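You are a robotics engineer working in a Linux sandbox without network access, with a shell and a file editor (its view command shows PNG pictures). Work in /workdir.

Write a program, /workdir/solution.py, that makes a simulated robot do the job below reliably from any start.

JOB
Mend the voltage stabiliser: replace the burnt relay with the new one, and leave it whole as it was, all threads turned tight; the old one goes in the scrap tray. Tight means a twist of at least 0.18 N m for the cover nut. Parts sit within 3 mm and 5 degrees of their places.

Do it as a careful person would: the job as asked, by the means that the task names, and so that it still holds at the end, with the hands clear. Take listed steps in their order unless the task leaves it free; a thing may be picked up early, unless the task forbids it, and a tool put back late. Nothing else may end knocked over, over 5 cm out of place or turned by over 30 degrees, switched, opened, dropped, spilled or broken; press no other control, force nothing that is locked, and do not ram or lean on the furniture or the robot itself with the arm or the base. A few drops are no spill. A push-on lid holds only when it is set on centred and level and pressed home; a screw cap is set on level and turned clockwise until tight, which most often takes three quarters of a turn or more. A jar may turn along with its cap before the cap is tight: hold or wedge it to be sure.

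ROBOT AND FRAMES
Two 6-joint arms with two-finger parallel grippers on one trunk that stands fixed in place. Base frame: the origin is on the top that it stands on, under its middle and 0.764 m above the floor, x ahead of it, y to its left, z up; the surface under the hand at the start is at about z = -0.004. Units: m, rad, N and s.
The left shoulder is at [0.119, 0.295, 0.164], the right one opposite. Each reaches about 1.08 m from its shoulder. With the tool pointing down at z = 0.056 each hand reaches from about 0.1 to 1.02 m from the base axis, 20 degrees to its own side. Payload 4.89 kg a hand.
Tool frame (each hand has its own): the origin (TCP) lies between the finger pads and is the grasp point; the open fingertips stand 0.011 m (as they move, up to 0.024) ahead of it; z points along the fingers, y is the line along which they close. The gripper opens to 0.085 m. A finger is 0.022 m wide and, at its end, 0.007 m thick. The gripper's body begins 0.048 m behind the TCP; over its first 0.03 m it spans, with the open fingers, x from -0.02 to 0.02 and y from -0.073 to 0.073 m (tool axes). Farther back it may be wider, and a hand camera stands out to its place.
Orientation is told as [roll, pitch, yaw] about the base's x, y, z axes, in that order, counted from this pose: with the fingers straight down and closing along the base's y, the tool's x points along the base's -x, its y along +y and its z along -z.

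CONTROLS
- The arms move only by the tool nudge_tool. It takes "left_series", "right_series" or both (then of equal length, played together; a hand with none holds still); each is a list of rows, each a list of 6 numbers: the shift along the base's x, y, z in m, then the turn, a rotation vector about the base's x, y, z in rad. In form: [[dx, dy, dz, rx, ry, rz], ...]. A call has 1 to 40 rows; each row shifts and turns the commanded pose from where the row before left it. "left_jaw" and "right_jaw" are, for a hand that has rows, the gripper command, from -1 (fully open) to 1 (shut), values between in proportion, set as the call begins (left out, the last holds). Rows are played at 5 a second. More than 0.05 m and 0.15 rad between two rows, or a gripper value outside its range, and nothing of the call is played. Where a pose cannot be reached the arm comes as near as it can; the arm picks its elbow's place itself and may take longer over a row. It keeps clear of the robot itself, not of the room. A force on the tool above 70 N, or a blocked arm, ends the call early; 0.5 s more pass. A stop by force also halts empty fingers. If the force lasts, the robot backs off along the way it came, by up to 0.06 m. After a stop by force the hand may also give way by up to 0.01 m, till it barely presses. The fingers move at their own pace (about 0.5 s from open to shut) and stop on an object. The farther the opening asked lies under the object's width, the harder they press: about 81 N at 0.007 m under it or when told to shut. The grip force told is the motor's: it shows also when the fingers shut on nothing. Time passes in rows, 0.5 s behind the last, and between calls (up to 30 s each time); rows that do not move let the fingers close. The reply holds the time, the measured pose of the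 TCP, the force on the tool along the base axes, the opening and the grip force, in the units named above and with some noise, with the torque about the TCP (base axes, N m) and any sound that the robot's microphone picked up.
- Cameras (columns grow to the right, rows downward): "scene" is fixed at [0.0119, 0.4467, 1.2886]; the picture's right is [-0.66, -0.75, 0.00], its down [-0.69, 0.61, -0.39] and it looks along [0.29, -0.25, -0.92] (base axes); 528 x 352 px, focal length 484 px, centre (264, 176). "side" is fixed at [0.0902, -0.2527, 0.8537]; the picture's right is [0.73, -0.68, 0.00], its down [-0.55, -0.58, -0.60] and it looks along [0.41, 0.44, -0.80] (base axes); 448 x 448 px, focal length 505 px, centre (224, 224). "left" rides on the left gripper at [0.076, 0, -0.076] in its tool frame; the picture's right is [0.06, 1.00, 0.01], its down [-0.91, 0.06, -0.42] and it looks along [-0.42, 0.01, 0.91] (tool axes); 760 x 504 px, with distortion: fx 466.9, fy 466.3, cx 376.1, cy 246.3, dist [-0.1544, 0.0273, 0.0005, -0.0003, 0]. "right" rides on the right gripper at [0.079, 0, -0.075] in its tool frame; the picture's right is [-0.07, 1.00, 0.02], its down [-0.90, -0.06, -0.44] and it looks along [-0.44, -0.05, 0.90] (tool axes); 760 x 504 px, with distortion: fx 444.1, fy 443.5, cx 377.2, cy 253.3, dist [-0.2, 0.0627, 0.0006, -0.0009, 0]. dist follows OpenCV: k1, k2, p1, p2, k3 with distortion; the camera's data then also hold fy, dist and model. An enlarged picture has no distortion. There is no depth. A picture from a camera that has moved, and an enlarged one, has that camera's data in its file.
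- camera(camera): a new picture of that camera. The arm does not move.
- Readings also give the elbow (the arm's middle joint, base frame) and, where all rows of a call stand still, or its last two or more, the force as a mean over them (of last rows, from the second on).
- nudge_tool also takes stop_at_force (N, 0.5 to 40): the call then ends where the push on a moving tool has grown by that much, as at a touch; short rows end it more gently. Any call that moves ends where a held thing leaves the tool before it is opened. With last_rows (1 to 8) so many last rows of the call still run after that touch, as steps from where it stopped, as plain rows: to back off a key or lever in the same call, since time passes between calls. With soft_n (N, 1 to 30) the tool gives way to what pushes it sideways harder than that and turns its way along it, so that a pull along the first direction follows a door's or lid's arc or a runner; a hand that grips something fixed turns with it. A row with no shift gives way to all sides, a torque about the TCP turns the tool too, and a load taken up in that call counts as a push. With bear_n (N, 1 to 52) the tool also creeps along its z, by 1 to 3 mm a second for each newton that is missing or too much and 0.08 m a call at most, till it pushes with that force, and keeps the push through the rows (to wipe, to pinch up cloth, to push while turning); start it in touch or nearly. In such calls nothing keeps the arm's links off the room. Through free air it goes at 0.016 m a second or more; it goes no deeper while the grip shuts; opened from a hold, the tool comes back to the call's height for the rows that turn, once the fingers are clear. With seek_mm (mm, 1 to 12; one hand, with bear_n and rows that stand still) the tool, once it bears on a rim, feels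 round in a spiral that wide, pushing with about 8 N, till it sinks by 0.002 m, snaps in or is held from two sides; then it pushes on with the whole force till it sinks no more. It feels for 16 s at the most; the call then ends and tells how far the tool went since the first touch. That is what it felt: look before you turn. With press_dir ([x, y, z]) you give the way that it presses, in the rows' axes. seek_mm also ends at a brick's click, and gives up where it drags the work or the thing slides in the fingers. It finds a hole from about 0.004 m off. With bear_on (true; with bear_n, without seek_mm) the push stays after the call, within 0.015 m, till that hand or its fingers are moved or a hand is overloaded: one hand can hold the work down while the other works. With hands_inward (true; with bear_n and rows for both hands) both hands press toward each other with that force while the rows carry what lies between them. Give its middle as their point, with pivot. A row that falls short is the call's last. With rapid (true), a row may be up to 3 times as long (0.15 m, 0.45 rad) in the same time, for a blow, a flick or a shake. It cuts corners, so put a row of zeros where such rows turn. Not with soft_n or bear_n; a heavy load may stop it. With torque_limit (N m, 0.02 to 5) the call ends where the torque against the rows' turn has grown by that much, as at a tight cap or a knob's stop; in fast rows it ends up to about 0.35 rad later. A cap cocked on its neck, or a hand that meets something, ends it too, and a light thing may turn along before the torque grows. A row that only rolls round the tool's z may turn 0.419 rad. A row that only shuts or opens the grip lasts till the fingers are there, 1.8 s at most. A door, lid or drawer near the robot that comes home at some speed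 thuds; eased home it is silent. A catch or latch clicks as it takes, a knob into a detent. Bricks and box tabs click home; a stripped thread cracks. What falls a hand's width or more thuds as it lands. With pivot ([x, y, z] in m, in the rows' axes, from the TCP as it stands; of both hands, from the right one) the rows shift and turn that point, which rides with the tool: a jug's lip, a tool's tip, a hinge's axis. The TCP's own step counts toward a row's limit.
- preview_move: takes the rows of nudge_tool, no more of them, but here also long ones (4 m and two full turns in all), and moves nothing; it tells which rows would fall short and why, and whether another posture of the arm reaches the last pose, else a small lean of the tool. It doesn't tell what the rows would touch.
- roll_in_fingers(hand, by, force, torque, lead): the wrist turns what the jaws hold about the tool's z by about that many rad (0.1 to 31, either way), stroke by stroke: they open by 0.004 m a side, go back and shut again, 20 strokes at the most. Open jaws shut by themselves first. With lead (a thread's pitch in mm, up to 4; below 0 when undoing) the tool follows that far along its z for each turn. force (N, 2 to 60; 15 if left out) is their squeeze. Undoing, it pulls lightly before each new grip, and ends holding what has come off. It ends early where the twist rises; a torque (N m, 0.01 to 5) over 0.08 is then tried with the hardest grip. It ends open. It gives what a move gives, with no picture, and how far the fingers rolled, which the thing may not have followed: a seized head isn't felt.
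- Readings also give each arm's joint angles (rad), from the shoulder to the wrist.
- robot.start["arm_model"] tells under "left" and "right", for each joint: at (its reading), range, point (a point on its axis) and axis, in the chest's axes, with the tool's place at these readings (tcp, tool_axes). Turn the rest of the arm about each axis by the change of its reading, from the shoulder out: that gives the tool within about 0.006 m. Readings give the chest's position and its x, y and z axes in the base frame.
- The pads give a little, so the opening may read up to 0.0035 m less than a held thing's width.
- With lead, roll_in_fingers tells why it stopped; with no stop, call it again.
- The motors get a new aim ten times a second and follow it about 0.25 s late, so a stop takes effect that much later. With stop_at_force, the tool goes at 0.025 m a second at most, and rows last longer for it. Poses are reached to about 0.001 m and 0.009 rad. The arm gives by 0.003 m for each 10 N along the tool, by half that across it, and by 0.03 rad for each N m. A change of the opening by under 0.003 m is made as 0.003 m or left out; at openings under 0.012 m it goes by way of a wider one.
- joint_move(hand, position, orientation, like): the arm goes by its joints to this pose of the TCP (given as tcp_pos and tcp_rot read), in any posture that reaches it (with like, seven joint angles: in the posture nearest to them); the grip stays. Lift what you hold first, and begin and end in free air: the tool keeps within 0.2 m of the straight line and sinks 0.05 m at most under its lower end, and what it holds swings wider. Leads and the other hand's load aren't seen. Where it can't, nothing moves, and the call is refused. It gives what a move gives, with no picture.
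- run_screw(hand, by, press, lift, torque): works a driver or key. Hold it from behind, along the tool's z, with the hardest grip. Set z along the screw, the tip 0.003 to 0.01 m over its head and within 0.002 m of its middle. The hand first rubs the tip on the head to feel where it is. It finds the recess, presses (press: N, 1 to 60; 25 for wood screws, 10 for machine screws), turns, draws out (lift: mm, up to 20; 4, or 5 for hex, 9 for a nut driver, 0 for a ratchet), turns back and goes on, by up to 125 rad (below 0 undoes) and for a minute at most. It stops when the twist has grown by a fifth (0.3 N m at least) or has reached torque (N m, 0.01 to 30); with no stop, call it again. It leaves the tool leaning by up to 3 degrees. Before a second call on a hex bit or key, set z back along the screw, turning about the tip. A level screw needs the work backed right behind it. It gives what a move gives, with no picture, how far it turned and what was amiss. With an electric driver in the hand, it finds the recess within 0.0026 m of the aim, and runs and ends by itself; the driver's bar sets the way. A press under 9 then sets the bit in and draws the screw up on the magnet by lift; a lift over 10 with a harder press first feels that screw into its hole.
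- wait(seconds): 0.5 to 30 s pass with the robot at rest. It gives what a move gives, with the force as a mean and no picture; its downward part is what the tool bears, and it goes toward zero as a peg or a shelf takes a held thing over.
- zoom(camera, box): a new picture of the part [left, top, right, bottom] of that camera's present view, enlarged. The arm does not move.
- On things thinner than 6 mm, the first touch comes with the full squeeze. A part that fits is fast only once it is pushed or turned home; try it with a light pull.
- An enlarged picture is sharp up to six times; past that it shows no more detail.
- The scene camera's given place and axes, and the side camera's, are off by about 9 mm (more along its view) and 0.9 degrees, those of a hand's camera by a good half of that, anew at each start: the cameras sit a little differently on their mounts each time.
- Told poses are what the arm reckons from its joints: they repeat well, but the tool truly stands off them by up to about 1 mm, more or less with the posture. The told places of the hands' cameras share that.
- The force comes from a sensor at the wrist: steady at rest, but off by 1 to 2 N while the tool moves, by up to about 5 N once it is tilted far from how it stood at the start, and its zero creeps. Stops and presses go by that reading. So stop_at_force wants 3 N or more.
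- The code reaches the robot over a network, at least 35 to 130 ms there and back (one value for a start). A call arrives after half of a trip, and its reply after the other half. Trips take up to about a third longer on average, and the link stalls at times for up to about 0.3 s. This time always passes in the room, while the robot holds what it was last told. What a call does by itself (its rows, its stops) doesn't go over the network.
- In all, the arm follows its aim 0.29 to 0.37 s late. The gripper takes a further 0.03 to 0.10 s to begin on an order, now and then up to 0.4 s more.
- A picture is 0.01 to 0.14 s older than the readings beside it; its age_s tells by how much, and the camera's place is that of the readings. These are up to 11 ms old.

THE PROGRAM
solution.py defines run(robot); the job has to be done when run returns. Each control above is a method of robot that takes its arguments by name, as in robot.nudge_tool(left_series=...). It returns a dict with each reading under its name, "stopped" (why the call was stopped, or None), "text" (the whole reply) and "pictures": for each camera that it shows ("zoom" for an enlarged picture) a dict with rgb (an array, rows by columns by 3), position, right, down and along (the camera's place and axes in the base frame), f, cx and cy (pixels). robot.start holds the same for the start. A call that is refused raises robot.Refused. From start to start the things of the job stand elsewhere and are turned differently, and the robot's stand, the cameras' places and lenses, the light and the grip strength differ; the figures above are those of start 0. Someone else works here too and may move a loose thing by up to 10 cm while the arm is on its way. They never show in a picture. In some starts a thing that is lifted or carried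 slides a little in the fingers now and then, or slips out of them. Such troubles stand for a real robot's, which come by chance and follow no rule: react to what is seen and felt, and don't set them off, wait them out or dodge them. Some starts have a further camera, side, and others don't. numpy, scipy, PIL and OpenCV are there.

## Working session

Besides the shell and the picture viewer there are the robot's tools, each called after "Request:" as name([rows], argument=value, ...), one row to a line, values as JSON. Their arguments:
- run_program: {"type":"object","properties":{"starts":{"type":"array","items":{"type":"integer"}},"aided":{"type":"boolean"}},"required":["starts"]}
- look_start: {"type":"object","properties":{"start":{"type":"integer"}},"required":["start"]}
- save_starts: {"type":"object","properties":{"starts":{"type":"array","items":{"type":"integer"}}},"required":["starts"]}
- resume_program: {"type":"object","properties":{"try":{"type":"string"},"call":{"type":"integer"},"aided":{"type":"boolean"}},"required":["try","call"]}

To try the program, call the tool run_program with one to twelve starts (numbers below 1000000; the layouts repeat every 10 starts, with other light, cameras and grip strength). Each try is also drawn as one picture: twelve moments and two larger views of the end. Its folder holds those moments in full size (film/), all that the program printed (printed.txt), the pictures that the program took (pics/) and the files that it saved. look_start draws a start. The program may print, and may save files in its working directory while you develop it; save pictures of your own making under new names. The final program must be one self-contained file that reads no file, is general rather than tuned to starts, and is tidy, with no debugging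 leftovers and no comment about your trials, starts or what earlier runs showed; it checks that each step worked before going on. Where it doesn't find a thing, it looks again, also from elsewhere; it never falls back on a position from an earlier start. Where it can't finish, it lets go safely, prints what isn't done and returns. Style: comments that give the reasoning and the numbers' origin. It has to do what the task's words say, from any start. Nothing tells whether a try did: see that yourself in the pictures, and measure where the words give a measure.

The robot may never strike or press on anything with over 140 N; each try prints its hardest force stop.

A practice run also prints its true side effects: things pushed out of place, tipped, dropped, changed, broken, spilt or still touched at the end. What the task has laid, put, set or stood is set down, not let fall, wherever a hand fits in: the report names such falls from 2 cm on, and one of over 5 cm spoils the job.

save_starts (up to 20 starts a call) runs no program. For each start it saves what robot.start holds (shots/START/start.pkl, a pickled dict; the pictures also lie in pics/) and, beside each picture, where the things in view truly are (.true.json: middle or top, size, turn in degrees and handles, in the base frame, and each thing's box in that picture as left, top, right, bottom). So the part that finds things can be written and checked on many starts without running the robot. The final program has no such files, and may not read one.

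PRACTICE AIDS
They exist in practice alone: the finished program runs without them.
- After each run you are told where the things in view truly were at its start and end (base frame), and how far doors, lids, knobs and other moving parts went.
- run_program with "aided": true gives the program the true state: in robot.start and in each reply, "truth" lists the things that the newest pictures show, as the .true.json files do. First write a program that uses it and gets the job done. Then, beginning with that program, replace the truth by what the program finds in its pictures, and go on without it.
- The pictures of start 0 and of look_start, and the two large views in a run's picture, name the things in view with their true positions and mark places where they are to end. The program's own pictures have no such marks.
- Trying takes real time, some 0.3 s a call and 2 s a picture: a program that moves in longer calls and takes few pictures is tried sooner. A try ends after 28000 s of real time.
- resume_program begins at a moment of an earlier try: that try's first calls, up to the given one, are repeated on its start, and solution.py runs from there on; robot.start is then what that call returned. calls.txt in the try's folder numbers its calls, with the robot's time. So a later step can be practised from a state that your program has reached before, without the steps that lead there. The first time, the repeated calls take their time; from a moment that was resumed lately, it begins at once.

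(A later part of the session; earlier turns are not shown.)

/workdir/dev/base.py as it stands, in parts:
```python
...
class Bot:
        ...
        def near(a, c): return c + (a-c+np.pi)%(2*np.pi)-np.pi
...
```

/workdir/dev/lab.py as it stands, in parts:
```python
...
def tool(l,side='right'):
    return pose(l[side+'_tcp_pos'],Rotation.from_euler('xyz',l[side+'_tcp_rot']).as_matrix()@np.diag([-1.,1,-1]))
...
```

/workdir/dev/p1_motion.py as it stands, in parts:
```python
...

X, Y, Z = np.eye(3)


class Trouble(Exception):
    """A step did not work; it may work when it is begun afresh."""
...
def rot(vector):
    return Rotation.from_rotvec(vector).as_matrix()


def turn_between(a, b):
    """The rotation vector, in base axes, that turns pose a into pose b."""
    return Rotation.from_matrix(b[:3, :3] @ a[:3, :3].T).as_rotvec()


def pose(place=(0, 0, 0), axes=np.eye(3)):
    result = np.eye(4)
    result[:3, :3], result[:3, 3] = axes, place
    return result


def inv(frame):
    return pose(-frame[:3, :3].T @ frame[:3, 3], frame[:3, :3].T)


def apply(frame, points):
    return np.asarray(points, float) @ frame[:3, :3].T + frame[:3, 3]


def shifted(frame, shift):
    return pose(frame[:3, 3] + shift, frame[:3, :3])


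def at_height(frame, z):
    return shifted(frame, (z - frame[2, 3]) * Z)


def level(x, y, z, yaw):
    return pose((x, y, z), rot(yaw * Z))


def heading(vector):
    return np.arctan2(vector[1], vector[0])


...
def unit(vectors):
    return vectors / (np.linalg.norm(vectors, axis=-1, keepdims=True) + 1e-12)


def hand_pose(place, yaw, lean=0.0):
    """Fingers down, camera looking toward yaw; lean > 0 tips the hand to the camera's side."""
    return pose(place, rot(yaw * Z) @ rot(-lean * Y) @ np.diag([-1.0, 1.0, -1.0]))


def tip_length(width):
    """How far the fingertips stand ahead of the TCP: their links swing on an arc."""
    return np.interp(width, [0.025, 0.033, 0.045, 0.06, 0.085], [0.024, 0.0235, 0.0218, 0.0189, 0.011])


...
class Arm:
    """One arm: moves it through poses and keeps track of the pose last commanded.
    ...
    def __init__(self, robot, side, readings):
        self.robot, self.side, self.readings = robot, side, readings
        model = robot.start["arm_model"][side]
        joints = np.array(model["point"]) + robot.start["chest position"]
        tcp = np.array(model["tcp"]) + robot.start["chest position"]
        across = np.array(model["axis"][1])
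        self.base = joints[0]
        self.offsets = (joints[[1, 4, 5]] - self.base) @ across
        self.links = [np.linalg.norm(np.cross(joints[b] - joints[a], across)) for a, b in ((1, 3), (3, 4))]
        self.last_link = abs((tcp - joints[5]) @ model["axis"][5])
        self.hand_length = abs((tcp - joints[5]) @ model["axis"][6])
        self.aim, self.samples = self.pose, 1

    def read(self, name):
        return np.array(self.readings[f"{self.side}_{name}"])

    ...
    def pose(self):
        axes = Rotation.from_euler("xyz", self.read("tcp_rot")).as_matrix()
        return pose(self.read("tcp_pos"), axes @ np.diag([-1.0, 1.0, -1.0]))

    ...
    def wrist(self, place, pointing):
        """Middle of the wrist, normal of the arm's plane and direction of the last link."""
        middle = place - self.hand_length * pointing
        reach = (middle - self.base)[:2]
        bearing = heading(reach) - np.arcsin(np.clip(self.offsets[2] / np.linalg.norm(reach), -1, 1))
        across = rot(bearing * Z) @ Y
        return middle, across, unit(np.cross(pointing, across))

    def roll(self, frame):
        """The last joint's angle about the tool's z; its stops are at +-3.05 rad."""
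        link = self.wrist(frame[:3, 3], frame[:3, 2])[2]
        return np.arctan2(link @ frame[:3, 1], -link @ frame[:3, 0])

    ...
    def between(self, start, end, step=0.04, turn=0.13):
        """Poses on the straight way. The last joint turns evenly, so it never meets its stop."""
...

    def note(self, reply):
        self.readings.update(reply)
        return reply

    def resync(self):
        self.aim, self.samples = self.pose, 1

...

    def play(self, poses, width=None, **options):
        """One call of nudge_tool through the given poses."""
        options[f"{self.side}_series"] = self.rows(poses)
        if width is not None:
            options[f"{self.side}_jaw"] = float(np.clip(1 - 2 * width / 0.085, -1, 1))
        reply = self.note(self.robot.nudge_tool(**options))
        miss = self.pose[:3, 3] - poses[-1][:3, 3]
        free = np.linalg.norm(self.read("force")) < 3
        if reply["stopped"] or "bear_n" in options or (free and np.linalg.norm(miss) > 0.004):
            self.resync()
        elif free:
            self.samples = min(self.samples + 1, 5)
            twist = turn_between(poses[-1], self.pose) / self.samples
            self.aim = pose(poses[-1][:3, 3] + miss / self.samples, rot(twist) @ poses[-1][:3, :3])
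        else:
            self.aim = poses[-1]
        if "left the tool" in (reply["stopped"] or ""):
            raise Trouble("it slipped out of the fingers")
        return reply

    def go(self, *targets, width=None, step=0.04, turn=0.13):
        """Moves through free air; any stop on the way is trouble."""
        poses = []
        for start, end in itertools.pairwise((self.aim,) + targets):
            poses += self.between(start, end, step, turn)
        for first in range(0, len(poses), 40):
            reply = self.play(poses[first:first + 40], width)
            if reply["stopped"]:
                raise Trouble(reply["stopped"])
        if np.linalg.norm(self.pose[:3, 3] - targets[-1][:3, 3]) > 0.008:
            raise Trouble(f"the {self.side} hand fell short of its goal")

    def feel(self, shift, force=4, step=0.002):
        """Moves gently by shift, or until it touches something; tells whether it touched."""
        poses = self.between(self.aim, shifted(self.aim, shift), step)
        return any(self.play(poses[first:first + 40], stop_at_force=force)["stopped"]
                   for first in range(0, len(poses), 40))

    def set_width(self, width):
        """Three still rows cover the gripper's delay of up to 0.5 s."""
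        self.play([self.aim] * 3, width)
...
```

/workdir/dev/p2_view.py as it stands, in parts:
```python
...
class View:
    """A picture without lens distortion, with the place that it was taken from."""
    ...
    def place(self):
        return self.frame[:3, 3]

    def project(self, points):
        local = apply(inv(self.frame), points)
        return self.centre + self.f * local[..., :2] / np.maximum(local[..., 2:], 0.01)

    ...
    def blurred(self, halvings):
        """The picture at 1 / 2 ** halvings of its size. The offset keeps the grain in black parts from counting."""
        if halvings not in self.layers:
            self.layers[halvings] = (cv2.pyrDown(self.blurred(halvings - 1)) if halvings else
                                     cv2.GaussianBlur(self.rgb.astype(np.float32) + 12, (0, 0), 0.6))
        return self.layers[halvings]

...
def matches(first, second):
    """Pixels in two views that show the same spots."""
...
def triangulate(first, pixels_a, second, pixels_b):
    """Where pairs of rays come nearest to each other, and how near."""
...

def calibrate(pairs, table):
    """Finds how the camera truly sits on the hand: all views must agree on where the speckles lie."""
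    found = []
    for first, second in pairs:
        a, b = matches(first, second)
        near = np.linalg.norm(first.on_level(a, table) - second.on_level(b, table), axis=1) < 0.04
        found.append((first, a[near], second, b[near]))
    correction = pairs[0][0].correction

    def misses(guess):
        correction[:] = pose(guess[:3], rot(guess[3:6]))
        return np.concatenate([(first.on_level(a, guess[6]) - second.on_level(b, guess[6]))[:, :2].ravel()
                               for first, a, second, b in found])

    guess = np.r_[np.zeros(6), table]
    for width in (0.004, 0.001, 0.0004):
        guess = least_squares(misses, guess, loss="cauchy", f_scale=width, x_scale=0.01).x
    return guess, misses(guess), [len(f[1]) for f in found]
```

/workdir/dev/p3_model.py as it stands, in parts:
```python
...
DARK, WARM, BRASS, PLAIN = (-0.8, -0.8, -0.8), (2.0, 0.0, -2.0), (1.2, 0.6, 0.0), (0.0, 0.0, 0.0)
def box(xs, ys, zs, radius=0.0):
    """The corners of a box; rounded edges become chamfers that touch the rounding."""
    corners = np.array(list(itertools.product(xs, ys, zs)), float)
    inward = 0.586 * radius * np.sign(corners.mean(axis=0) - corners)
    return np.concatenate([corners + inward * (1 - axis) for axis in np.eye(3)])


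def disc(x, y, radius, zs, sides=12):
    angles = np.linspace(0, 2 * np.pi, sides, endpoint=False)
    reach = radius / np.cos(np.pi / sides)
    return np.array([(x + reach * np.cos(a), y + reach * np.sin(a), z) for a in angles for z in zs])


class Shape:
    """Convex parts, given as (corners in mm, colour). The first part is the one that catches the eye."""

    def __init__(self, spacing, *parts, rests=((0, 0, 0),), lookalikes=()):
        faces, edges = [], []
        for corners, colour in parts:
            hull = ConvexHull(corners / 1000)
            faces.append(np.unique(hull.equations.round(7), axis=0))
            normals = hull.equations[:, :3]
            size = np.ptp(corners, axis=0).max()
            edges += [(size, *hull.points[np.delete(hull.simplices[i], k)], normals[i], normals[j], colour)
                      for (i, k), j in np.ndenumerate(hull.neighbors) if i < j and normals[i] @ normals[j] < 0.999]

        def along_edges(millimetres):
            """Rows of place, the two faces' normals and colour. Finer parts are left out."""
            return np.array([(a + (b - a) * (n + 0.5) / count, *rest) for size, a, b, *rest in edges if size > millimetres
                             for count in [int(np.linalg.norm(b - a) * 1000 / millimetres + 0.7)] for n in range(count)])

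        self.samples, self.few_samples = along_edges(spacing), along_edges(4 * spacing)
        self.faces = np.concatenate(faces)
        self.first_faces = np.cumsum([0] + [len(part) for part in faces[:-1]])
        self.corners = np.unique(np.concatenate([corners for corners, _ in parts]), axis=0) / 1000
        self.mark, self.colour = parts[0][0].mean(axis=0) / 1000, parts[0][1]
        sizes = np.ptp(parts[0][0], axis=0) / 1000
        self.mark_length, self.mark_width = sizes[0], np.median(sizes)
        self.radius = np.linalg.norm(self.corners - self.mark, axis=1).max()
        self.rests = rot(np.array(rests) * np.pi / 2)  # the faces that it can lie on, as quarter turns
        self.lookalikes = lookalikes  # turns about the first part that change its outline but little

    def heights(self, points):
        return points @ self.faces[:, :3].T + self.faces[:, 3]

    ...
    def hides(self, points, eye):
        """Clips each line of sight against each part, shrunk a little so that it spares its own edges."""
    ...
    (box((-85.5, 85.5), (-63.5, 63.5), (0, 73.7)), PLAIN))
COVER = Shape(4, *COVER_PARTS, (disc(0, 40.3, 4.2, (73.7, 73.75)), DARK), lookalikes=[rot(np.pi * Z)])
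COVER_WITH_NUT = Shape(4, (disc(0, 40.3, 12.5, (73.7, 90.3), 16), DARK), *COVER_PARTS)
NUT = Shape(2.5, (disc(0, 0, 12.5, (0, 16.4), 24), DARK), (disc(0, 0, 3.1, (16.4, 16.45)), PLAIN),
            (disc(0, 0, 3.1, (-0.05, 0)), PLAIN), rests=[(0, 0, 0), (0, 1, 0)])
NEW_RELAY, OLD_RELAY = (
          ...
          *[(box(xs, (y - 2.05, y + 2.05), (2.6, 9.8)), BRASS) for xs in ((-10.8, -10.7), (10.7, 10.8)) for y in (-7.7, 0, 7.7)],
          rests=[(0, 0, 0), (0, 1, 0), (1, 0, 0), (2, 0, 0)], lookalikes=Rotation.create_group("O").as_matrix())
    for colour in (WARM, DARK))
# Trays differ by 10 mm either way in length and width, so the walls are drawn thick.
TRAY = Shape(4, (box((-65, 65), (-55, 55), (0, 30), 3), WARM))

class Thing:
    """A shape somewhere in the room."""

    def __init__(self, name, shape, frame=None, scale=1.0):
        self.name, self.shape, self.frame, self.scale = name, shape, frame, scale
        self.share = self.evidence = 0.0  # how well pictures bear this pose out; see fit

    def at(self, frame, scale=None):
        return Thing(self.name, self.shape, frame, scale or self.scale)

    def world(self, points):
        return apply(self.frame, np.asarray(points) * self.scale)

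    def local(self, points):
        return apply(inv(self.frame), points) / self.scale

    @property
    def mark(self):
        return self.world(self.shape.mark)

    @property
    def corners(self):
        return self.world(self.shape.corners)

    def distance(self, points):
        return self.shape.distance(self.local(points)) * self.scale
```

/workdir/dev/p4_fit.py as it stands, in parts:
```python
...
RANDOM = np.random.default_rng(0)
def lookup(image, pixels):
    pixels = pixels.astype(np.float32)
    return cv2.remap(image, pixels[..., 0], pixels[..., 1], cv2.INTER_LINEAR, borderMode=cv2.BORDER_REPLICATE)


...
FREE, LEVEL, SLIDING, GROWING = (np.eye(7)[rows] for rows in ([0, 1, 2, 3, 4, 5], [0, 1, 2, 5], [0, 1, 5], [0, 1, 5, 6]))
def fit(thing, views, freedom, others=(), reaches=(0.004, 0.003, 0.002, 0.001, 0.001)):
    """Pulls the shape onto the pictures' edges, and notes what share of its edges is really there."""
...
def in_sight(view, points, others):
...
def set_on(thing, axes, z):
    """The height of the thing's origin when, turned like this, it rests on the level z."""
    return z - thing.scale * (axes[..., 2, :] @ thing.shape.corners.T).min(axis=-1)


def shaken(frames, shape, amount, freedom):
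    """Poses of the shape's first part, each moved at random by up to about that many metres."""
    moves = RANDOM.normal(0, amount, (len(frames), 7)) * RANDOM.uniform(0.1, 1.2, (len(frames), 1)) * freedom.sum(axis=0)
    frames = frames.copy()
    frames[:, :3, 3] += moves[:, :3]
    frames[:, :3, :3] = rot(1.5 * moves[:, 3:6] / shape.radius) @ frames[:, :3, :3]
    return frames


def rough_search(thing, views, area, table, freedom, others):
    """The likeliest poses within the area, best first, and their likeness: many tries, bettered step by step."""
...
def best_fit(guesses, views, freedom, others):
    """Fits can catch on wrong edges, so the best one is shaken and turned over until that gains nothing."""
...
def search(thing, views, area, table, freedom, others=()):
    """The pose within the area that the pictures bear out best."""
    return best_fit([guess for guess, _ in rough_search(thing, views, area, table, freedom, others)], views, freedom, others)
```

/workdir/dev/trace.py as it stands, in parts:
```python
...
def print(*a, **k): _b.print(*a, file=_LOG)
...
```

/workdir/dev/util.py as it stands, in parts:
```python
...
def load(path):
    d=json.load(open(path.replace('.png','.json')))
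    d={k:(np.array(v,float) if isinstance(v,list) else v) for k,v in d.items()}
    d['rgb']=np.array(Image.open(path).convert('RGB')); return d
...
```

View /workdir/tmp/m.png

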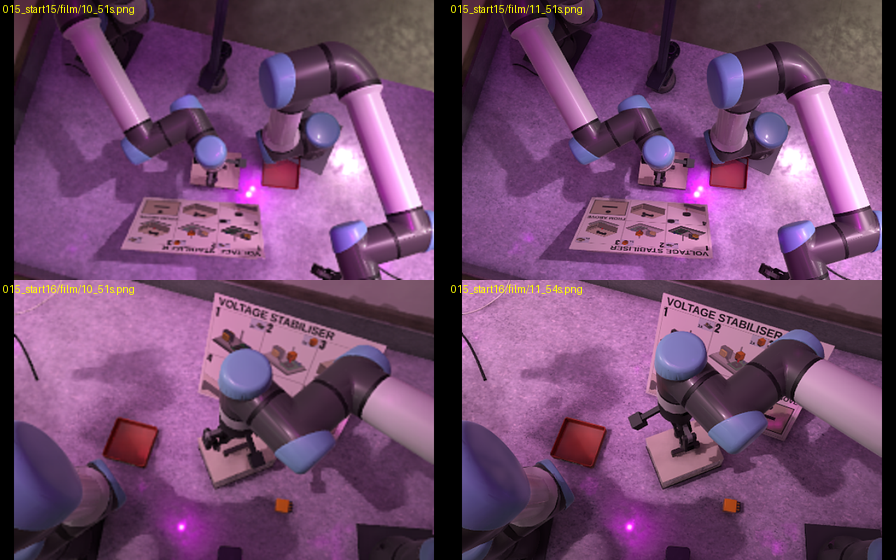

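```bash
cd /workdir && python - <<'E'
p='dev/p1_motion.py'; s=open(p).read()
s=s.replace('''        self.aim, self.samples = self.pose, 1

    def read(''','''        self.aim, self.samples = self.pose, 1
        self.load = self.grip = None  # the thing that it carries, and that thing's pose in tool axes

    def read(''')
s=s.replace('''    def note(self, reply):
        self.readings.update(reply)
        return reply

''','')
a=s.index("    def play("); 
s=s[:a]+'''    def play(self, poses, width=None, **options):
        """One call of nudge_tool through the given poses. Tells why it stopped early, if it did."""
        options[f"{self.side}_series"] = self.rows(poses)
        if width is not None:
            options[f"{self.side}_jaw"] = float(np.clip(1 - 2 * width / OPEN, -1, 1))
        try:
            self.readings.update(self.robot.nudge_tool(**options))
        except self.robot.Refused as refusal:
            raise Trouble(f"a move was refused: {refusal}") from refusal
        stopped = self.readings["stopped"]
        miss = self.pose[:3, 3] - poses[-1][:3, 3]
        free = np.linalg.norm(self.read("force")) < 3
        if stopped or "bear_n" in options or (free and np.linalg.norm(miss) > 0.004):
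            self.resync()
        elif free:
            self.samples = min(self.samples + 1, 5)
            twist = turn_between(poses[-1], self.pose) / self.samples
            self.aim = pose(poses[-1][:3, 3] + miss / self.samples, rot(twist) @ poses[-1][:3, :3])
        else:
            self.aim = poses[-1]
        if self.load:
            self.load.frame = self.pose @ self.grip
        if "left the tool" in (stopped or "") or (self.load and not self.holding):
            raise Trouble("it slipped out of the fingers")
        return stopped

    def way(self, targets, step, turn=0.13):
        return [frame for start, end in itertools.pairwise([self.aim, *targets])
                for frame in self.between(start, end, step, turn)]

    def go(self, *targets, step=0.035):
        """Moves without a guard; any stop is trouble. Still rows at the end steady the picture and the force."""
        poses = self.way(targets, step)
        for first in range(0, len(poses), 38):
            rows = poses[first:first + 38]
            if stopped := self.play(rows + rows[-1:] * 2):
                raise Trouble(stopped)

    def feel(self, target, force=4, step=0.002):
        """Moves gently toward the target, until it touches something; tells whether it did."""
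        poses = self.way([target], step)
        return any(self.play(poses[first:first + 40], stop_at_force=force) for first in range(0, len(poses), 40))

    def lower(self, goal, early=0.005, late=0.008):
        """Sinks to a touch that is due within these distances of the goal; tells how far above the goal it came."""
        if not self.feel(shifted(goal, early * Z), force=6, step=0.005) and not self.feel(shifted(goal, -late * Z)):
            raise Trouble("there was nothing where a touch was due")
        return self.pose[2, 3] - goal[2, 3]

    def press(self, goal, force):
        """Leans straight down on what lies at the goal, and stays so. The arm is the spring: it gives
        0.15 mm a newton in any direction and as much again along the tool."""
        self.go(self.aim)
        wanted = self.read("force")[2] + force
        if abs(self.lower(goal)) > 0.005:
            raise Trouble("the hand that was to hold the box came down on something else")
        give = 0.00015 * (Z + goal[2, 2] * goal[:3, 2])
        missing = force
        for _ in range(4):
            self.go(shifted(self.aim, -missing * give), step=0.002)
            missing = min(wanted - self.read("force")[2], 15)
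            if missing < 3:
                return
        raise Trouble("the box gave way under the hand that was to hold it")

    def seek(self):
        """Lets what bears on a rim feel round for its opening, then takes the push off."""
        self.play([self.aim] * 3, bear_n=8, seek_mm=4)

    def set_width(self, width):
        """Three still rows cover the gripper's delay of up to 0.5 s."""
        if abs(width - self.width) > 0.002:
            self.play([self.aim] * 3, width)

    def reaches(self, targets):
        rows = self.rows(self.way(targets, 0.15, 0.5))
        try:
            return "every row is in reach" in self.robot.preview_move(**{f"{self.side}_series": rows})["text"]
        except self.robot.Refused:
            return False
'''
s=s.replace("X, Y, Z = np.eye(3)\n","X, Y, Z = np.eye(3)\nOPEN = 0.085\n")
open(p,'w').write(s)
E
grep -h -A2 "RES seek" runs/01[1-3]*/trace.txt runs/01[1-3]*/printed.txt | cut -c1-420; grep -h "RES after\|RES +20" runs/01[1-3]*/*.txt; grep -h "RES cover\|RES nut\|RES relay" runs/011*/trace.txt | cut -c1-110
```

```text
RES seek [1.5 1.5 2.1] [-3.2 -3.   8.8] 334.0 None ["right joints allow a turn about the tool's z of: [3.84, -2.094]", 'the right tool went since the first touch: [-0.0007, 0.0007, -0.0046]']
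#61 t335 nudge r [0.3455, 0.1571, 0.0611] [0.005, 0.004, 1.77] F [-3.5, -2.9, 8.7] T [0.05, 0.23, 0.12] w 0.032 49.9  
RES after [1.5 1.5 2.1] [-3.5 -2.9  8.7]
--
RES seek [1.7 1.8 0.4] [ 0.4 -0.7 -4.4] 449.5 stopped in row 3 (right hand): it sank and bears again, or is held from two sides; the commanded pose is now the measured one ["right joints allow a turn about the tool's z of: [3.84, -2.269]", 'the right tool went since the first touch: [-0.0002, -0.0001, -0.0111]', 'stopped in row 3 (right hand): it sank and bears again, or is held from two sides; the commanded pose is 
#138 t451 nudge r [0.3453, 0.1999, 0.1026] [-0.005, 0.0, 1.744] F [0.7, -0.5, -5.8] T [0.04, 0.13, -0.01] w 0.0127 49.9  
RES after [1.5 1.8 0.4] [ 0.7 -0.5 -5.8]
--
RES seek [ 1.9 -1.1 -5.7] [ 0.1 -0.2  1.3] 519.8 stopped in row 3 (right hand): it sank and bears again, or is held from two sides; the commanded pose is now the measured one ["right joints allow a turn about the tool's z of: [2.269, -3.665]", 'the right tool went since the first touch: [-0.0033, -0.0002, -0.0054]', 'stopped in row 3 (right hand): it sank and bears again, or is held from two sides; the commanded pose
#193 t521 nudge r [0.3883, 0.2058, 0.1072] [-0.002, 0.0, 0.171] F [0.0, -0.3, 0.6] T [0.07, 0.01, 0.02] w 0.0235 49.4  
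RES after [ 1.9 -1.1 -5.7] [ 0.  -0.3  0.6]
RES after [1.5 1.5 2.1] [-3.5 -2.9  8.7]
RES +20 [ 2.4  1.8 15.8] [-0.1 -0.6 -8.7]
RES after [1.5 1.8 0.4] [ 0.7 -0.5 -5.8]
RES +20 [ 1.5  1.4 20.6] [ 0.3 -0.8 -6.2]
RES after [ 1.9 -1.1 -5.7] [ 0.  -0.3  0.6]
RES +20 [ 2.1 -1.1 14.7] [ 0.2 -0.4  0.1]
RES relay (0, 0, 0) [-0.8 -0.5  9.5] [ 0.1  0.  -0.2] [ 0.5  0.6 -1.9]
RES relay (1, 0, 0) [ 0.  -0.2  8. ] [-0.3  0.2  0.3] [-0.2  0.6 -1.1]
RES relay (2, 0, 0) [1.9 0.1 7.9] [ 0.3  0.1 -0.2] [-0.4  0.3 -1.7]
RES relay (3, 0, 0) [3.2 0.2 7.8] [ 0.1 -0.4 -0.2] [-0.1  1.  -2.5]
RES relay (-1, 0, 0) [-1.2 -0.2 11.2] [-0.   0.1  0.2] [0.2 0.5 0.8]
RES relay (-2, 0, 0) [-1.9  0.1 11.1] [-0.   0.1  0.2] [0.1 0.1 0.5]
RES relay (-3, 0, 0) [-3.5  0.1 11.2] [-0.   0.1 -0.3] [0.5 0.3 0.3]
RES relay (0, 1, 0) [-0.2  1.2 11.3] [-0.2 -0.3  0.2] [0.6 0.4 0.6]
RES relay (0, 2, 0) [ 0.2  2.6 11. ] [ 0.4 -0.1  0.2] [0.3 0.4 0.2]
RES relay (0, 3, 0) [-0.   2.6 11.2] [-0.1  0.1 -0.3] [0.7 0.3 0.4]
RES relay (0, -1, 0) [-0.4 -0.8 10.9] [-0.1  0.1  0.2] [ 0.7 -0.   1.1]
RES relay (0, -2, 0) [-0.1 -2.1 11.2] [ 0.4 -0.  -0.3] [0.7 0.5 1.2]
RES relay (0, -3, 0) [ 0.4 -2.7 11.2] [-0.4 -0.2  0.2] [0.2 0.5 0.7]
RES relay (0, 0, 3) [-0.2  0.5 11.2] [-0.   0.2  2.8] [0.5 0.4 0.3]
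RES relay (0, 0, 6) [-0.6  0.3 11.1] [0.3 0.1 6.2] [0.2 1.1 0.6]
RES relay (0, 0, 10) [ 0.1 -0.4 11.4] [ 0.  -0.3  9.8] [0.  0.7 0.9]
RES relay (2.5, 2, 0, 8) [2.6 1.9 9. ] [-0.2  0.2  0.3] [ 0.7  0.4 -1.5]
RES cover (0, 0, 0) [-0.1  0.3  0.7] [ 0.2 -0.1 -0.1] [ 0.6 -0.2 -4.9]
RES cover (1, 0, 0) [0.2 0.2 0.9] [ 0.1  0.1 -0.1] [ 0.6  0.9 -4.5]
RES cover (2, 0, 0) [ 2.2 -0.2  0.8] [-0.1 -0.1  0.1] [ 0.5 -0.2 -4.9]
RES cover (3, 0, 0) [ 3.2 -0.3  0.5] [0.2 0.  0.1] [ 0.1  0.2 -3.2]
RES cover (-1, 0, 0) [-0.5  0.7 14.7] [-0.3  0.2  0.1] [ 0.4 -0.1 -4.4]
RES cover (-2, 0, 0) [-1.9  0.  14.7] [ 0.1 -0.1  0.1] [ 0.7  0.2 -4. ]
RES cover (-3, 0, 0) [-3.5 -0.1 14.5] [ 0.  -0.1 -0.4] [ 0.8 -0.8 -4.2]
RES cover (0, 1, 0) [ 0.2  0.8 14.7] [0.  0.  0.1] [ 0.5  0.2 -3.9]
RES cover (0, 2, 0) [-0.   2.1 14.4] [ 0.  -0.3  0.1] [ 0.4  0.2 -5.2]
RES cover (0, 3, 0) [-0.3  3.  14.6] [-0.2  0.1 -0. ] [ 0.8 -0.3 -4.9]
RES cover (0, -1, 0) [ 0.  -1.3 14.4] [-0.2 -0.2 -0. ] [ 0.4  0.1 -5.2]
RES cover (0, -2, 0) [ 0.  -2.3 14.8] [ 0.1  0.3 -0. ] [ 0.7 -0.  -4.9]
RES cover (0, -3, 0) [ 0.  -2.4 14.7] [ 0.1  0.  -0. ] [ 0.4  0.6 -4.8]
RES cover (0, 0, 1) [ 0.3 -0.2 14.7] [0.1 0.1 1.1] [ 0.9  0.2 -4.4]
RES cover (0, 0, 2) [-0.6  0.1 14.5] [-0.2 -0.   1.9] [ 1.1  0.3 -4.3]
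RES cover (0, 0, 3) [ 0.2 -0.6 14.2] [ 0.3 -0.6  2.9] [ 1.   0.  -4.6]
RES cover (0, 0, -1) [ 0.5 -0.   0.6] [ 0.1  0.3 -1. ] [ 1.   0.  -5.2]
RES cover (0, 0, -2) [0.2 0.2 0.8] [-0.2  0.5 -2. ] [-0.2 -0.2 -4.5]
RES cover (2.5, 2, 0, 8) [ 1.9  1.5 11.9] [ 0.   0.5 -0.1] [-0.   0.4 -5.2]
RES nut (3, 0, 0) [ 2.6  1.  -0.2] [ 0.1  0.2 -0.2] [1.1 0.6 1.2]
RES nut (2, 0, 0) [ 1.3  0.1 -1.1] [-0.1 -0.2  0.3] [-0.3  0.4  0.7]
RES nut (1, 0, 0) [ 2.1 -0.1 -5.4] [ 0.  -0.1 -0.1] [0.1 0.6 0.6]
RES nut (-3, 0, 0) [-3.6 -0.   0.1] [-0.2  0.1 -0.1] [0.9 0.5 0.8]
RES nut (-2, 0, 0) [-2.2  0.  -0.3] [ 0.3 -0.2 -0.1] [ 0.7 -0.   0.6]
RES nut (-1, 0, 0) [-0.9  0.5 -0.3] [-0.2  0.1 -0.1] [0.6 0.3 0.9]
RES nut (0, 3, 0) [-0.3  2.4 -0.2] [0.1 0.  0.3] [0.  0.6 1.4]
RES nut (0, 2, 0) [-0.   2.2 -0. ] [ 0.1  0.  -0.2] [0.7 0.6 0.8]
RES nut (0, 1, 0) [ 0.5  1.  -0.3] [ 0.1  0.  -0.2] [0.6 0.2 1.2]
RES nut (0, -3, 0) [ 0.1 -2.7 -0.1] [0.1 0.  0.3] [0.7 0.5 0.6]
RES nut (0, -2, 0) [-0.7 -2.  -0.3] [-0.3  0.1  0.3] [0.3 0.4 1. ]
RES nut (0, -1, 0) [-0.1 -1.2 -0.2] [ 0.1 -0.1 -0.2] [0.6 0.3 0.9]
RES nut (2.5, 2, 0, 8) [ 2.4  2.1 -0.3] [ 0.1 -0.1 -0.2] [ 0.4 -0.1  0.7]
RES nut (0, 0, 0) [-0.3  0.5 -0.1] [-0.1  0.1 -0.2] [0.6 0.2 1. ]
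```

```bash
cd /workdir && python - <<'E'
p='dev/p1_motion.py'; s=open(p).read()
s=s.replace('''        """Lets what bears on a rim feel round for its opening, then takes the push off."""
        self.play([self.aim] * 3, bear_n=8, seek_mm=4)
''','''        """Lets what bears on a rim feel round for its opening."""
        if not self.play([self.aim] * 3, bear_n=8, seek_mm=4):
            self.aim = shifted(self.pose, -0.0024 * Z)  # without a stop, the command stays 8 N deep
            self.go(self.pose)
''')
open(p,'w').write(s)

p='dev/p3_model.py'; s=open(p).read()
s=s.replace("rests=((0, 0, 0),), lookalikes=()):","rests=((0, 0, 0),), lookalikes=(), closings=(), depth=0.0):")
s=s.replace('''        self.mark, self.colour = parts[0][0].mean(axis=0) / 1000, parts[0][1]
        sizes = np.ptp(parts[0][0], axis=0) / 1000
''','''        self.skeleton = np.concatenate([self.corners, self.few_samples[:, 0]])
        self.first_part, self.colour = parts[0][0] / 1000, parts[0][1]
        self.mark, sizes = self.first_part.mean(axis=0), np.ptp(self.first_part, axis=0)
''')
s=s.replace('''change its outline but little
''','''change its outline but little
        self.closings = np.radians(closings)  # lines along which the fingers may close, as turns of y about z
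        self.depth = depth / 1000  # how far the fingertips reach past the first part's middle
''')
s=s.replace("The first part is the one that catches the eye.","The first part catches the eye, and is gripped.")
s=s.replace("DARK), lookalikes=[rot(np.pi * Z)])","DARK),\n              lookalikes=[rot(np.pi * Z)], closings=(0, 180), depth=13)")
s=s.replace("rests=[(0, 0, 0), (0, 1, 0)])","rests=[(0, 0, 0), (0, 1, 0)], closings=range(0, 360, 30), depth=5.2)")
s=s.replace('''lookalikes=Rotation.create_group("O").as_matrix())''','''lookalikes=Rotation.create_group("O").as_matrix(),
          closings=(0, 90, 180, 270), depth=9.5)''')
a=s.index("# Trays differ"); b=s.index("class Thing")
s=s[:a]+'''TRAY_OUTLINE = Shape(4, (box((-65, 65), (-55, 55), (0, 30), 3), WARM))


def solid(spacing, *parts):
    """A shape that is only kept clear of."""
    return Shape(spacing, *[(part, PLAIN) for part in parts])


# Trays differ by 10 mm either way and are nearly square, so the walls are drawn square and thick.
TRAY_FLOOR = 0.004
TRAY = solid(4, box((-46, 46), (-46, 46), (0, 1)),
             *[box((46, 72), (-72, 72), (0, 33)) @ rot(n * np.pi / 2 * Z) for n in range(4)])


'''+s[b:]
s+='''
    def gap(self, other):
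        """The room between two things, or less; exact enough only where they are near each other."""
        apart = np.linalg.norm(self.mark - other.mark) - self.shape.radius - other.shape.radius
        if apart > 0.06:
            return apart
        return min(a.distance(b.world(b.shape.skeleton)).min() for a, b in ((self, other), (other, self)))
'''
open(p,'w').write(s)

p='dev/p4_fit.py'; s=open(p).read()
s=s.replace('''    moves = RANDOM.normal(0, amount, (len(frames), 7)) * RANDOM.uniform(0.1, 1.2, (len(frames), 1)) * freedom.sum(axis=0)
''','''    moves = RANDOM.normal(0, amount, (len(frames), len(freedom))) @ freedom * RANDOM.uniform(0.1, 1.2, (len(frames), 1))
''')
s+='''

def righted(thing, up):
    """The thing's pose after the least turn about its first part that makes the direction up point upward."""
    turn = Rotation.align_vectors([Z], [up])[0].as_matrix()
    return pose(thing.mark, turn) @ pose(-thing.mark) @ thing.frame


def settled(thing, views, table, others):
    """A fit that takes the thing to rest on the table, or else to be level, if the pictures agree as well."""
    free = fit(thing, views, FREE, others)
    frame = righted(free, max([*free.frame[:3, :3].T, *-free.frame[:3, :3].T], key=lambda axis: axis[2]))
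    on_table = at_height(frame, set_on(thing, frame[:3, :3], table))
    for guess, freedom in ((on_table, SLIDING), (frame, LEVEL)):
        if abs(guess[2, 3] - frame[2, 3]) < 0.003:
            found = fit(thing.at(guess), views, freedom, others)
            if found.share > 0.9 * free.share:
                return found
    return free


def find_leaflet(views, table):
    """The leaflet is a large printed sheet that leans back: the slanting plane with the most features on it."""
    points = []
    for first, second in itertools.pairwise(views):
        a, b = matches(first, second)
        places, misses = triangulate(first, a, second, b)
        points.append(places[(misses < 0.002) & (places[:, 2] > table + 0.02) & (places[:, 2] < table + 0.3)])
    points = np.concatenate(points)
    trios = points[RANDOM.integers(len(points), size=(500, 3))]
    normals = unit(np.cross(trios[:, 1] - trios[:, 0], trios[:, 2] - trios[:, 0]))
    on_plane = np.abs(points @ normals.T - np.sum(trios[:, 0] * normals, axis=1)) < 0.003
    points = points[on_plane[:, np.argmax(on_plane.sum(axis=0) * (np.abs(normals[:, 2]) < 0.85))]]
    if len(points) < 60:
        raise Trouble("the leaflet wasn't found")
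    middle = np.median(points, axis=0)
    normal = np.linalg.svd(points - points.mean(axis=0), full_matrices=False)[2][2]
    frame = level(*middle[:2], table, heading(-normal * normal[2]))  # x points to its back
    x, y, z = 1000 * apply(inv(frame), points).T
    foot, top = np.polyval(np.polyfit(z, x, 1), (0, 275)) - 5
    # It is 420 mm wide and 265 mm high; its blank margins may lie on either side of the print.
    low, high = np.percentile(y, (2, 98))
    ends = min(low - 20, high - 410), max(high + 20, low + 410)
    corners = [(depth, end, height) for end in ends for depth, height in ((foot, 0), (top, 275), (top + 30, 275), (top + 30, 0))]
    return Thing("leaflet", solid(4, np.array(corners)), frame)


def find_clutter(views, area, table):
    """Spots of the table with something small and dark on them, such as a lead."""
    xs, ys = (np.arange(low, high, 0.004) for low, high in zip(*area))
    places = np.stack(np.meshgrid(xs, ys, [table], indexing="ij"), axis=-1)[:, :, 0]
    shade = np.max([in_sight(view, places, ()) * lookup(view.blurred(1), view.project(places) / 2).mean(axis=-1)
                    for view in views], axis=0)  # the brightest view drops the arm's moving shadow
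    return places[shade < 0.6 * ndimage.grey_closing(shade, 7)]
'''
open(p,'w').write(s)
E
cat > dev/p5_room.py <<'E'


# ------------------------------------------------- keeping clear of things

def finger_boxes(width):
    """Tip, pad, knuckle and link of each finger: their corners in tool axes."""
    half, tip = width / 2, tip_length(width)
    return [box(*ranges) * (1, side, 1) for side in (1, -1) for ranges in (
        ((-0.011, 0.011), (half, half + 0.008), (tip - 0.02, tip)),
        ((-0.011, 0.011), (half, half + 0.014), (tip - 0.04, tip - 0.018)),
        ((-0.02, 0.02), (half, half + 0.031), (tip - 0.058, tip - 0.038)),
        ((-0.02, 0.02), (0, max(0.062, half + 0.031)), (-0.1, tip - 0.058)))]


@functools.cache
def hand_shape(millimetres):
    """The hand at this opening. Its round body, the camera and the block opposite have 6 mm to spare."""
    return solid(3, disc(0, 0, 44, (-300, -80), 8), box((0, 110), (-26, 26), (-130, -79)),
                 box((-62, 0), (-22, 22), (-128, -79)), *[1000 * part for part in finger_boxes(millimetres / 1000)])


@functools.cache
def tube(radius, overhang, length):
    return solid(8, disc(0, 0, radius, (-overhang, length + overhang), 8))


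def bulk(arm, frame, width):
    """The whole arm as things, from its foot to its hand, or None if it can't take this pose."""
    middle, across, link = arm.wrist(frame[:3, 3], frame[:3, 2])
    span = middle - arm.last_link * link - arm.offsets[2] * across - arm.base
    (upper, lower), length = arm.links, np.linalg.norm(span)
    if (np.linalg.norm((middle - arm.base)[:2]) < abs(arm.offsets[2]) + 0.03 or abs(arm.roll(frame)) > 2.92
            or not 0.15 < length < upper + lower - 0.02):
        return None
    angle = np.arccos((upper ** 2 + length ** 2 - lower ** 2) / (2 * upper * length))
    elbow = rot(-angle * across) @ span * upper / length
    joints = [-arm.base[2] * Z, 0 * Z, arm.offsets[0] * across, elbow + arm.offsets[0] * across, elbow + arm.offsets[1] * across,
              span + arm.offsets[1] * across, span + arm.offsets[2] * across, middle - arm.base]
    sizes = (75, 0), (60, 68), (56, 0), (60, 68), (42, 0), (42, 58), (42, 58)  # radius and overhang of each link, mm
    things = []
    for (start, end), size in zip(itertools.pairwise(joints), sizes):
        axes = rot(unit(np.cross(Z, end - start)) * np.arccos(unit(end - start)[2]))
        things.append(Thing("arm", tube(*size, round(1000 * np.linalg.norm(end - start))), pose(arm.base + start, axes)))
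    return things + [Thing("hand", hand_shape(round(1000 * width)), frame)]


# The post between the arms, and a fence just outside their feet: the room's walls may stand that near.
FIXTURES = [Thing("post", solid(8, disc(20, 0, 30, (0, 900), 8), disc(20, 0, 60, (0, 80), 8)), np.eye(4))]
FENCE = np.array([[-0.5, -0.58], [0.75, 0.75]])
MARGIN = 0.02  # from things, on the way; the steps of a way are 0.03 m, so nothing fits in between


class Mover:
    """Takes the arms from place to place, clear of each other and of all that has been found."""

    def __init__(self, robot):
        self.robot, self.readings = robot, dict(robot.start)
        self.left, self.right = (Arm(robot, side, self.readings) for side in ("left", "right"))
        self.table, self.things = 0.0, []

    def besides(self, *these):
        return [thing for thing in self.things if thing not in these]

    def obstacles(self, arm, *spared):
        other = self.left if arm is self.right else self.right
        return self.besides(arm.load, *spared) + FIXTURES + (bulk(other, other.pose, other.width) or [])

    def is_clear(self, arm, frame, width, obstacles, margin, floor=0.012):
        """Whether the arm and its load keep the margin from the obstacles, and this height over the table."""
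        parts = bulk(arm, frame, width)
        if parts is None:
            return False
        hand = parts[-1:] + ([arm.load.at(frame @ arm.grip)] if arm.load else [])
        moving = hand + parts[2:-1]
        corners = np.concatenate([part.corners for part in moving])
        return (corners[:, 2].min() > self.table + floor
                and ((FENCE[0] < corners[:, :2]) & (corners[:, :2] < FENCE[1])).all()
                and all(part.gap(other) > margin for part in moving for other in obstacles)
                and all(part.gap(link) > 0.01 for part in hand for link in parts[:5]))

    def backed_off(self, arm, frame, width, direction, least):
        """The nearest pose in that direction from which the arm may travel on, or None."""
        obstacles = self.obstacles(arm)
        poses = (shifted(frame, distance * direction) for distance in np.arange(least, 0.3, 0.015))
        return next((frame for frame in poses if self.is_clear(arm, frame, width, obstacles, MARGIN)), None)

    def route(self, arm, stops, width):
        """The straight way, raised only as far as things need it: what slips from the fingers then falls least."""
        straight, lifts = [arm.aim] + arm.way(stops, 0.03), []
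        for frame in straight:
            raised = self.backed_off(arm, frame, width, Z, 0)
            if raised is None:
                return None
            lifts.append(raised[2, 3] - frame[2, 3])
        lifts = ndimage.grey_closing(ndimage.maximum_filter(lifts, 3), 5)
        return [shifted(frame, lift * Z) for frame, lift in zip(straight, lifts)] + stops[-1:]

    def travel(self, arm, goal, width=None, then=()):
        """Goes to the goal, if a clear way leads there and the arm can go on to the poses then."""
        width = arm.width if width is None else width
        if not self.is_clear(arm, goal, width, self.obstacles(arm), MARGIN):
            return False
        for stops in ([goal], [HOME[arm.side], goal]):
            way = self.route(arm, stops, width)
            if way and arm.reaches([*way[:-1:1 + len(way) // 8], goal, *then]):
                if abs(width - arm.width) > 0.002:
                    arm.go(way[0])
                    arm.set_width(width)
                arm.go(*way)
                if np.linalg.norm((arm.pose - goal)[:3, 3]) > 0.008:
                    raise Trouble(f"the {arm.side} hand fell short of its goal")
                return True
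        return False

    def approach(self, arm, goals, width, spared, margins=(0.012, 0.002), floor=0.001):
        """Takes the hand to just over the first of the goals that has room and can be reached; returns that goal."""
        obstacles = self.obstacles(arm, *spared)
        for margin in margins:
            roomy = (goal for goal in goals if self.is_clear(arm, goal, width, obstacles, margin, floor))
            for goal in itertools.islice(roomy, 12):
                over = self.backed_off(arm, goal, width, way_out(goal), 0.03)
                if over is not None and self.travel(arm, over, width, then=[goal]):
                    return goal
        raise Trouble(f"the {arm.side} hand has no room to get there")

    def park(self, arm):
        if np.linalg.norm(arm.aim - HOME[arm.side]) > 0.05 and not self.travel(arm, HOME[arm.side]):
            raise Trouble(f"the {arm.side} arm has no way out")

    def withdraw(self, arm, direction=None):
        """Backs the hand out of close quarters, slowly enough for the robot's own force stop to act in time."""
        direction = way_out(arm.aim) if direction is None else direction
        clear = self.backed_off(arm, arm.aim, arm.width, direction, 0.03)
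        arm.go(shifted(arm.aim, 0.03 * direction) if clear is None else clear, step=0.01)


HOME = {"left": hand_pose((0.45, 0.58, 0.36), 0), "right": hand_pose((0.36, -0.2, 0.36), np.pi / 2)}


def way_out(frame):
    """As straight up as the fingers can go while something lies between them."""
    return unit(Z - frame[2, 1] * frame[:3, 1])
E
cat > dev/p6_eyes.py <<'E'


# ----------------------------------------------------------- finding things

TABLE_AREA = np.array([[0.1, -0.45], [0.65, 0.55]])  # what the survey sees and the arms reach
SURE = 0.45  # share of a shape's edges that must be there; true fits reach 0.55 to 0.85


class Finder(Mover):
    """Finds things with the right hand's camera."""

    def __init__(self, robot):
        super().__init__(robot)
        self.correction, self.mount = np.eye(4), None

    def snapshot(self):
        arm = self.right
        picture = self.robot.camera(camera="right")["pictures"]["right"]
        view = View(picture, self.correction, [apply(arm.pose, part) for part in finger_boxes(arm.width)])
        self.mount = inv(arm.pose) @ view.frame
        return view

    def survey(self, backward=False):
        """Seven overlapping pictures of the whole table, from above all that stands on it."""
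        ends, yaw = ((-0.22, 0.26), -np.pi / 2) if backward else ((0.2, -0.34), np.pi / 2)
        views = [self.snapshot() for y in np.linspace(*ends, 7)
                 if self.travel(self.right, hand_pose((0.42, y, 0.38), yaw), OPEN)]
        if len(views) < 4:
            raise Trouble("the table couldn't be looked over")
        return views

    def look_from(self, point, distance, yaw, lean, screens):
        """A picture with the point a little above its middle, clear of the fingers; None if there is no such view."""
        frame = hand_pose(point, yaw, lean)
        camera = frame @ self.mount
        eye = point - distance * unit(camera[:3, 2] - 0.12 * camera[:3, 1])
        if any(thing.shape.hides(thing.local([point]), thing.local(eye))[0] for thing in screens):
            return None
        return self.snapshot() if self.travel(self.right, shifted(frame, eye - camera[:3, 3]), OPEN) else None

    def look_at(self, point, stances, spared=()):
        """Pictures from about these stances: distance, turn from the arm's own side, and lean."""
        outward = heading(point - self.right.base) + 0.25
        screens = [thing for thing in self.obstacles(self.right, *spared) if thing.distance([point])[0] > 0]
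        views = []
        for distance, turn, lean in stances[::1 if self.right.roll(self.right.aim) > 0 else -1]:
            tries = (self.look_from(point, distance * farther, outward + turn + more_turn, lean + more_lean, screens)
                     for farther in (1, 1.3, 1.7) for more_lean in (0, -0.35, 0.3) for more_turn in (0, 0.5, -0.5))
            views += itertools.islice(filter(None, tries), 1)
        if len(views) < 2:
            raise Trouble("the camera couldn't get a view")
        return views

    def look_round(self, thing, distance=None):
        distance = distance or 0.15 + 0.6 * thing.shape.radius
        return self.look_at(thing.mark, [(distance, turn, 0.1) for turn in (-1.9, 0, 1.9)], [thing])

    def calibrate_at(self, spot):
        """The camera sits some 5 mm and 0.5 degrees off its told place, and the fits allow only 0.6 mm."""
        stances = (0.19, -2.3, -0.1), (0.22, -1.3, 0.1), (0.18, -0.4, -0.35), (0.26, 0.5, -0.3), (0.18, 1.1, 0.15), (0.2, 2.2, 0.1)
        self.table = calibrate(self.look_at(spot, stances), self.table)

    def searched(self, thing, views, area):
        others = self.besides(thing)
        found = [search(thing, views, area, self.table, freedom, others) for freedom in (SLIDING, FREE)]
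        return max(found, key=lambda guess: guess.evidence)

    def refit(self, thing, views):
        """Takes over the thing's pose from these pictures, if it is plainly at or near its last place."""
        others = self.besides(thing)
        found = settled(best_fit([thing], views, FREE, others), views, self.table, others)
        print("   refit", thing.name, "%.2f %.0f" % (found.share, found.evidence), check(found))  # DEV
        if found.share > SURE and found.evidence > 8:
            thing.frame = found.frame
            return True
        return False

    def locate(self, thing):
        """Looks where the thing was; if it has gone, round that place, then over the whole table from both ends."""
        last_seen = thing.at(thing.frame)
        nearby = np.clip(thing.mark[:2] + [[-0.15], [0.15]], *TABLE_AREA)
        views = self.look_round(thing)
        for widen in (lambda: (views, nearby), lambda: (self.look_round(last_seen, 0.33), nearby),
                      lambda: (self.survey(), TABLE_AREA), lambda: (self.survey(backward=True), TABLE_AREA), None):
            if self.refit(thing, views):
                return views
            if widen:
                guess = self.searched(thing, *widen())
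                print("   searched", thing.name, "%.2f %.0f" % (guess.share, guess.evidence), check(guess))  # DEV
                if guess.evidence > 0:
                    thing.frame = guess.frame
                    views = self.look_round(thing)
        thing.frame = last_seen.frame
        raise Trouble(f"the {thing.name} wasn't found")

    def glance(self, thing):
        """A last look from just above: someone may have moved the thing while the arm was on its way."""
        found = fit(thing, [self.snapshot()], SLIDING, self.besides(thing))
        print("   glance", thing.name, "%.2f %.0f" % (found.share, found.evidence), check(found))  # DEV
        if found.evidence < -2 or np.linalg.norm(found.mark - thing.mark) > 0.003:
            raise Trouble(f"the {thing.name} is no longer where it was")

    def check_grip(self):
        """What is carried may slide along the pads and turn between them."""
        arm = self.right
        x, y, z = arm.pose[:3, :3].T
        freedom = np.array([[*x, 0, 0, 0, 0], [*z, 0, 0, 0, 0], [0, 0, 0, *y, 0]])
        found = fit(arm.load, [self.snapshot()], freedom)
        print("   grip", arm.load.name, "%.2f %.0f" % (found.share, found.evidence), check(found), "was", check(arm.load))  # DEV

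    def find_tray(self, views, area, others):
        outline, likeness = rough_search(Thing("tray", TRAY_OUTLINE), views, area, self.table, SLIDING, others)[0]
        print("   tray %.2f" % likeness, check(outline))  # DEV
        if likeness < 0.4:
            raise Trouble("the scrap tray wasn't found")
        return outline.frame
E
python - <<'E'
p='/workdir/dev/p2_view.py'; s=open(p).read()
s=s.replace("def calibrate(pairs, table):","def calibrate(views, table):")
s=s.replace('''    """Finds how the camera truly sits on the hand: all views must agree on where the speckles lie."""''','''    """Corrects the camera's place on the hand till all views agree on the table's speckles; returns its height."""''')
s=s.replace("for first, second in pairs:","for first, second in itertools.combinations(views, 2):")
s=s.replace('''    correction = pairs[0][0].correction
''','''    if sum(len(a) >= 10 for _, a, _, _ in found) < 5:
        raise Trouble("too few pictures of the table matched each other")
    correction = views[0].correction
''')
s=s.replace('''    return guess, misses(guess), [len(f[1]) for f in found]
''','''    print("   calibration", (guess * 1000).round(1), np.median(np.abs(misses(guess))), [len(f[1]) for f in found])  # DEV
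    if np.median(np.abs(misses(guess))) > 0.0006:
        correction[:] = np.eye(4)
        raise Trouble("the pictures of the table disagreed")
    return guess[6]
''')
open(p,'w').write(s)
E
```

```text
(no output)
```

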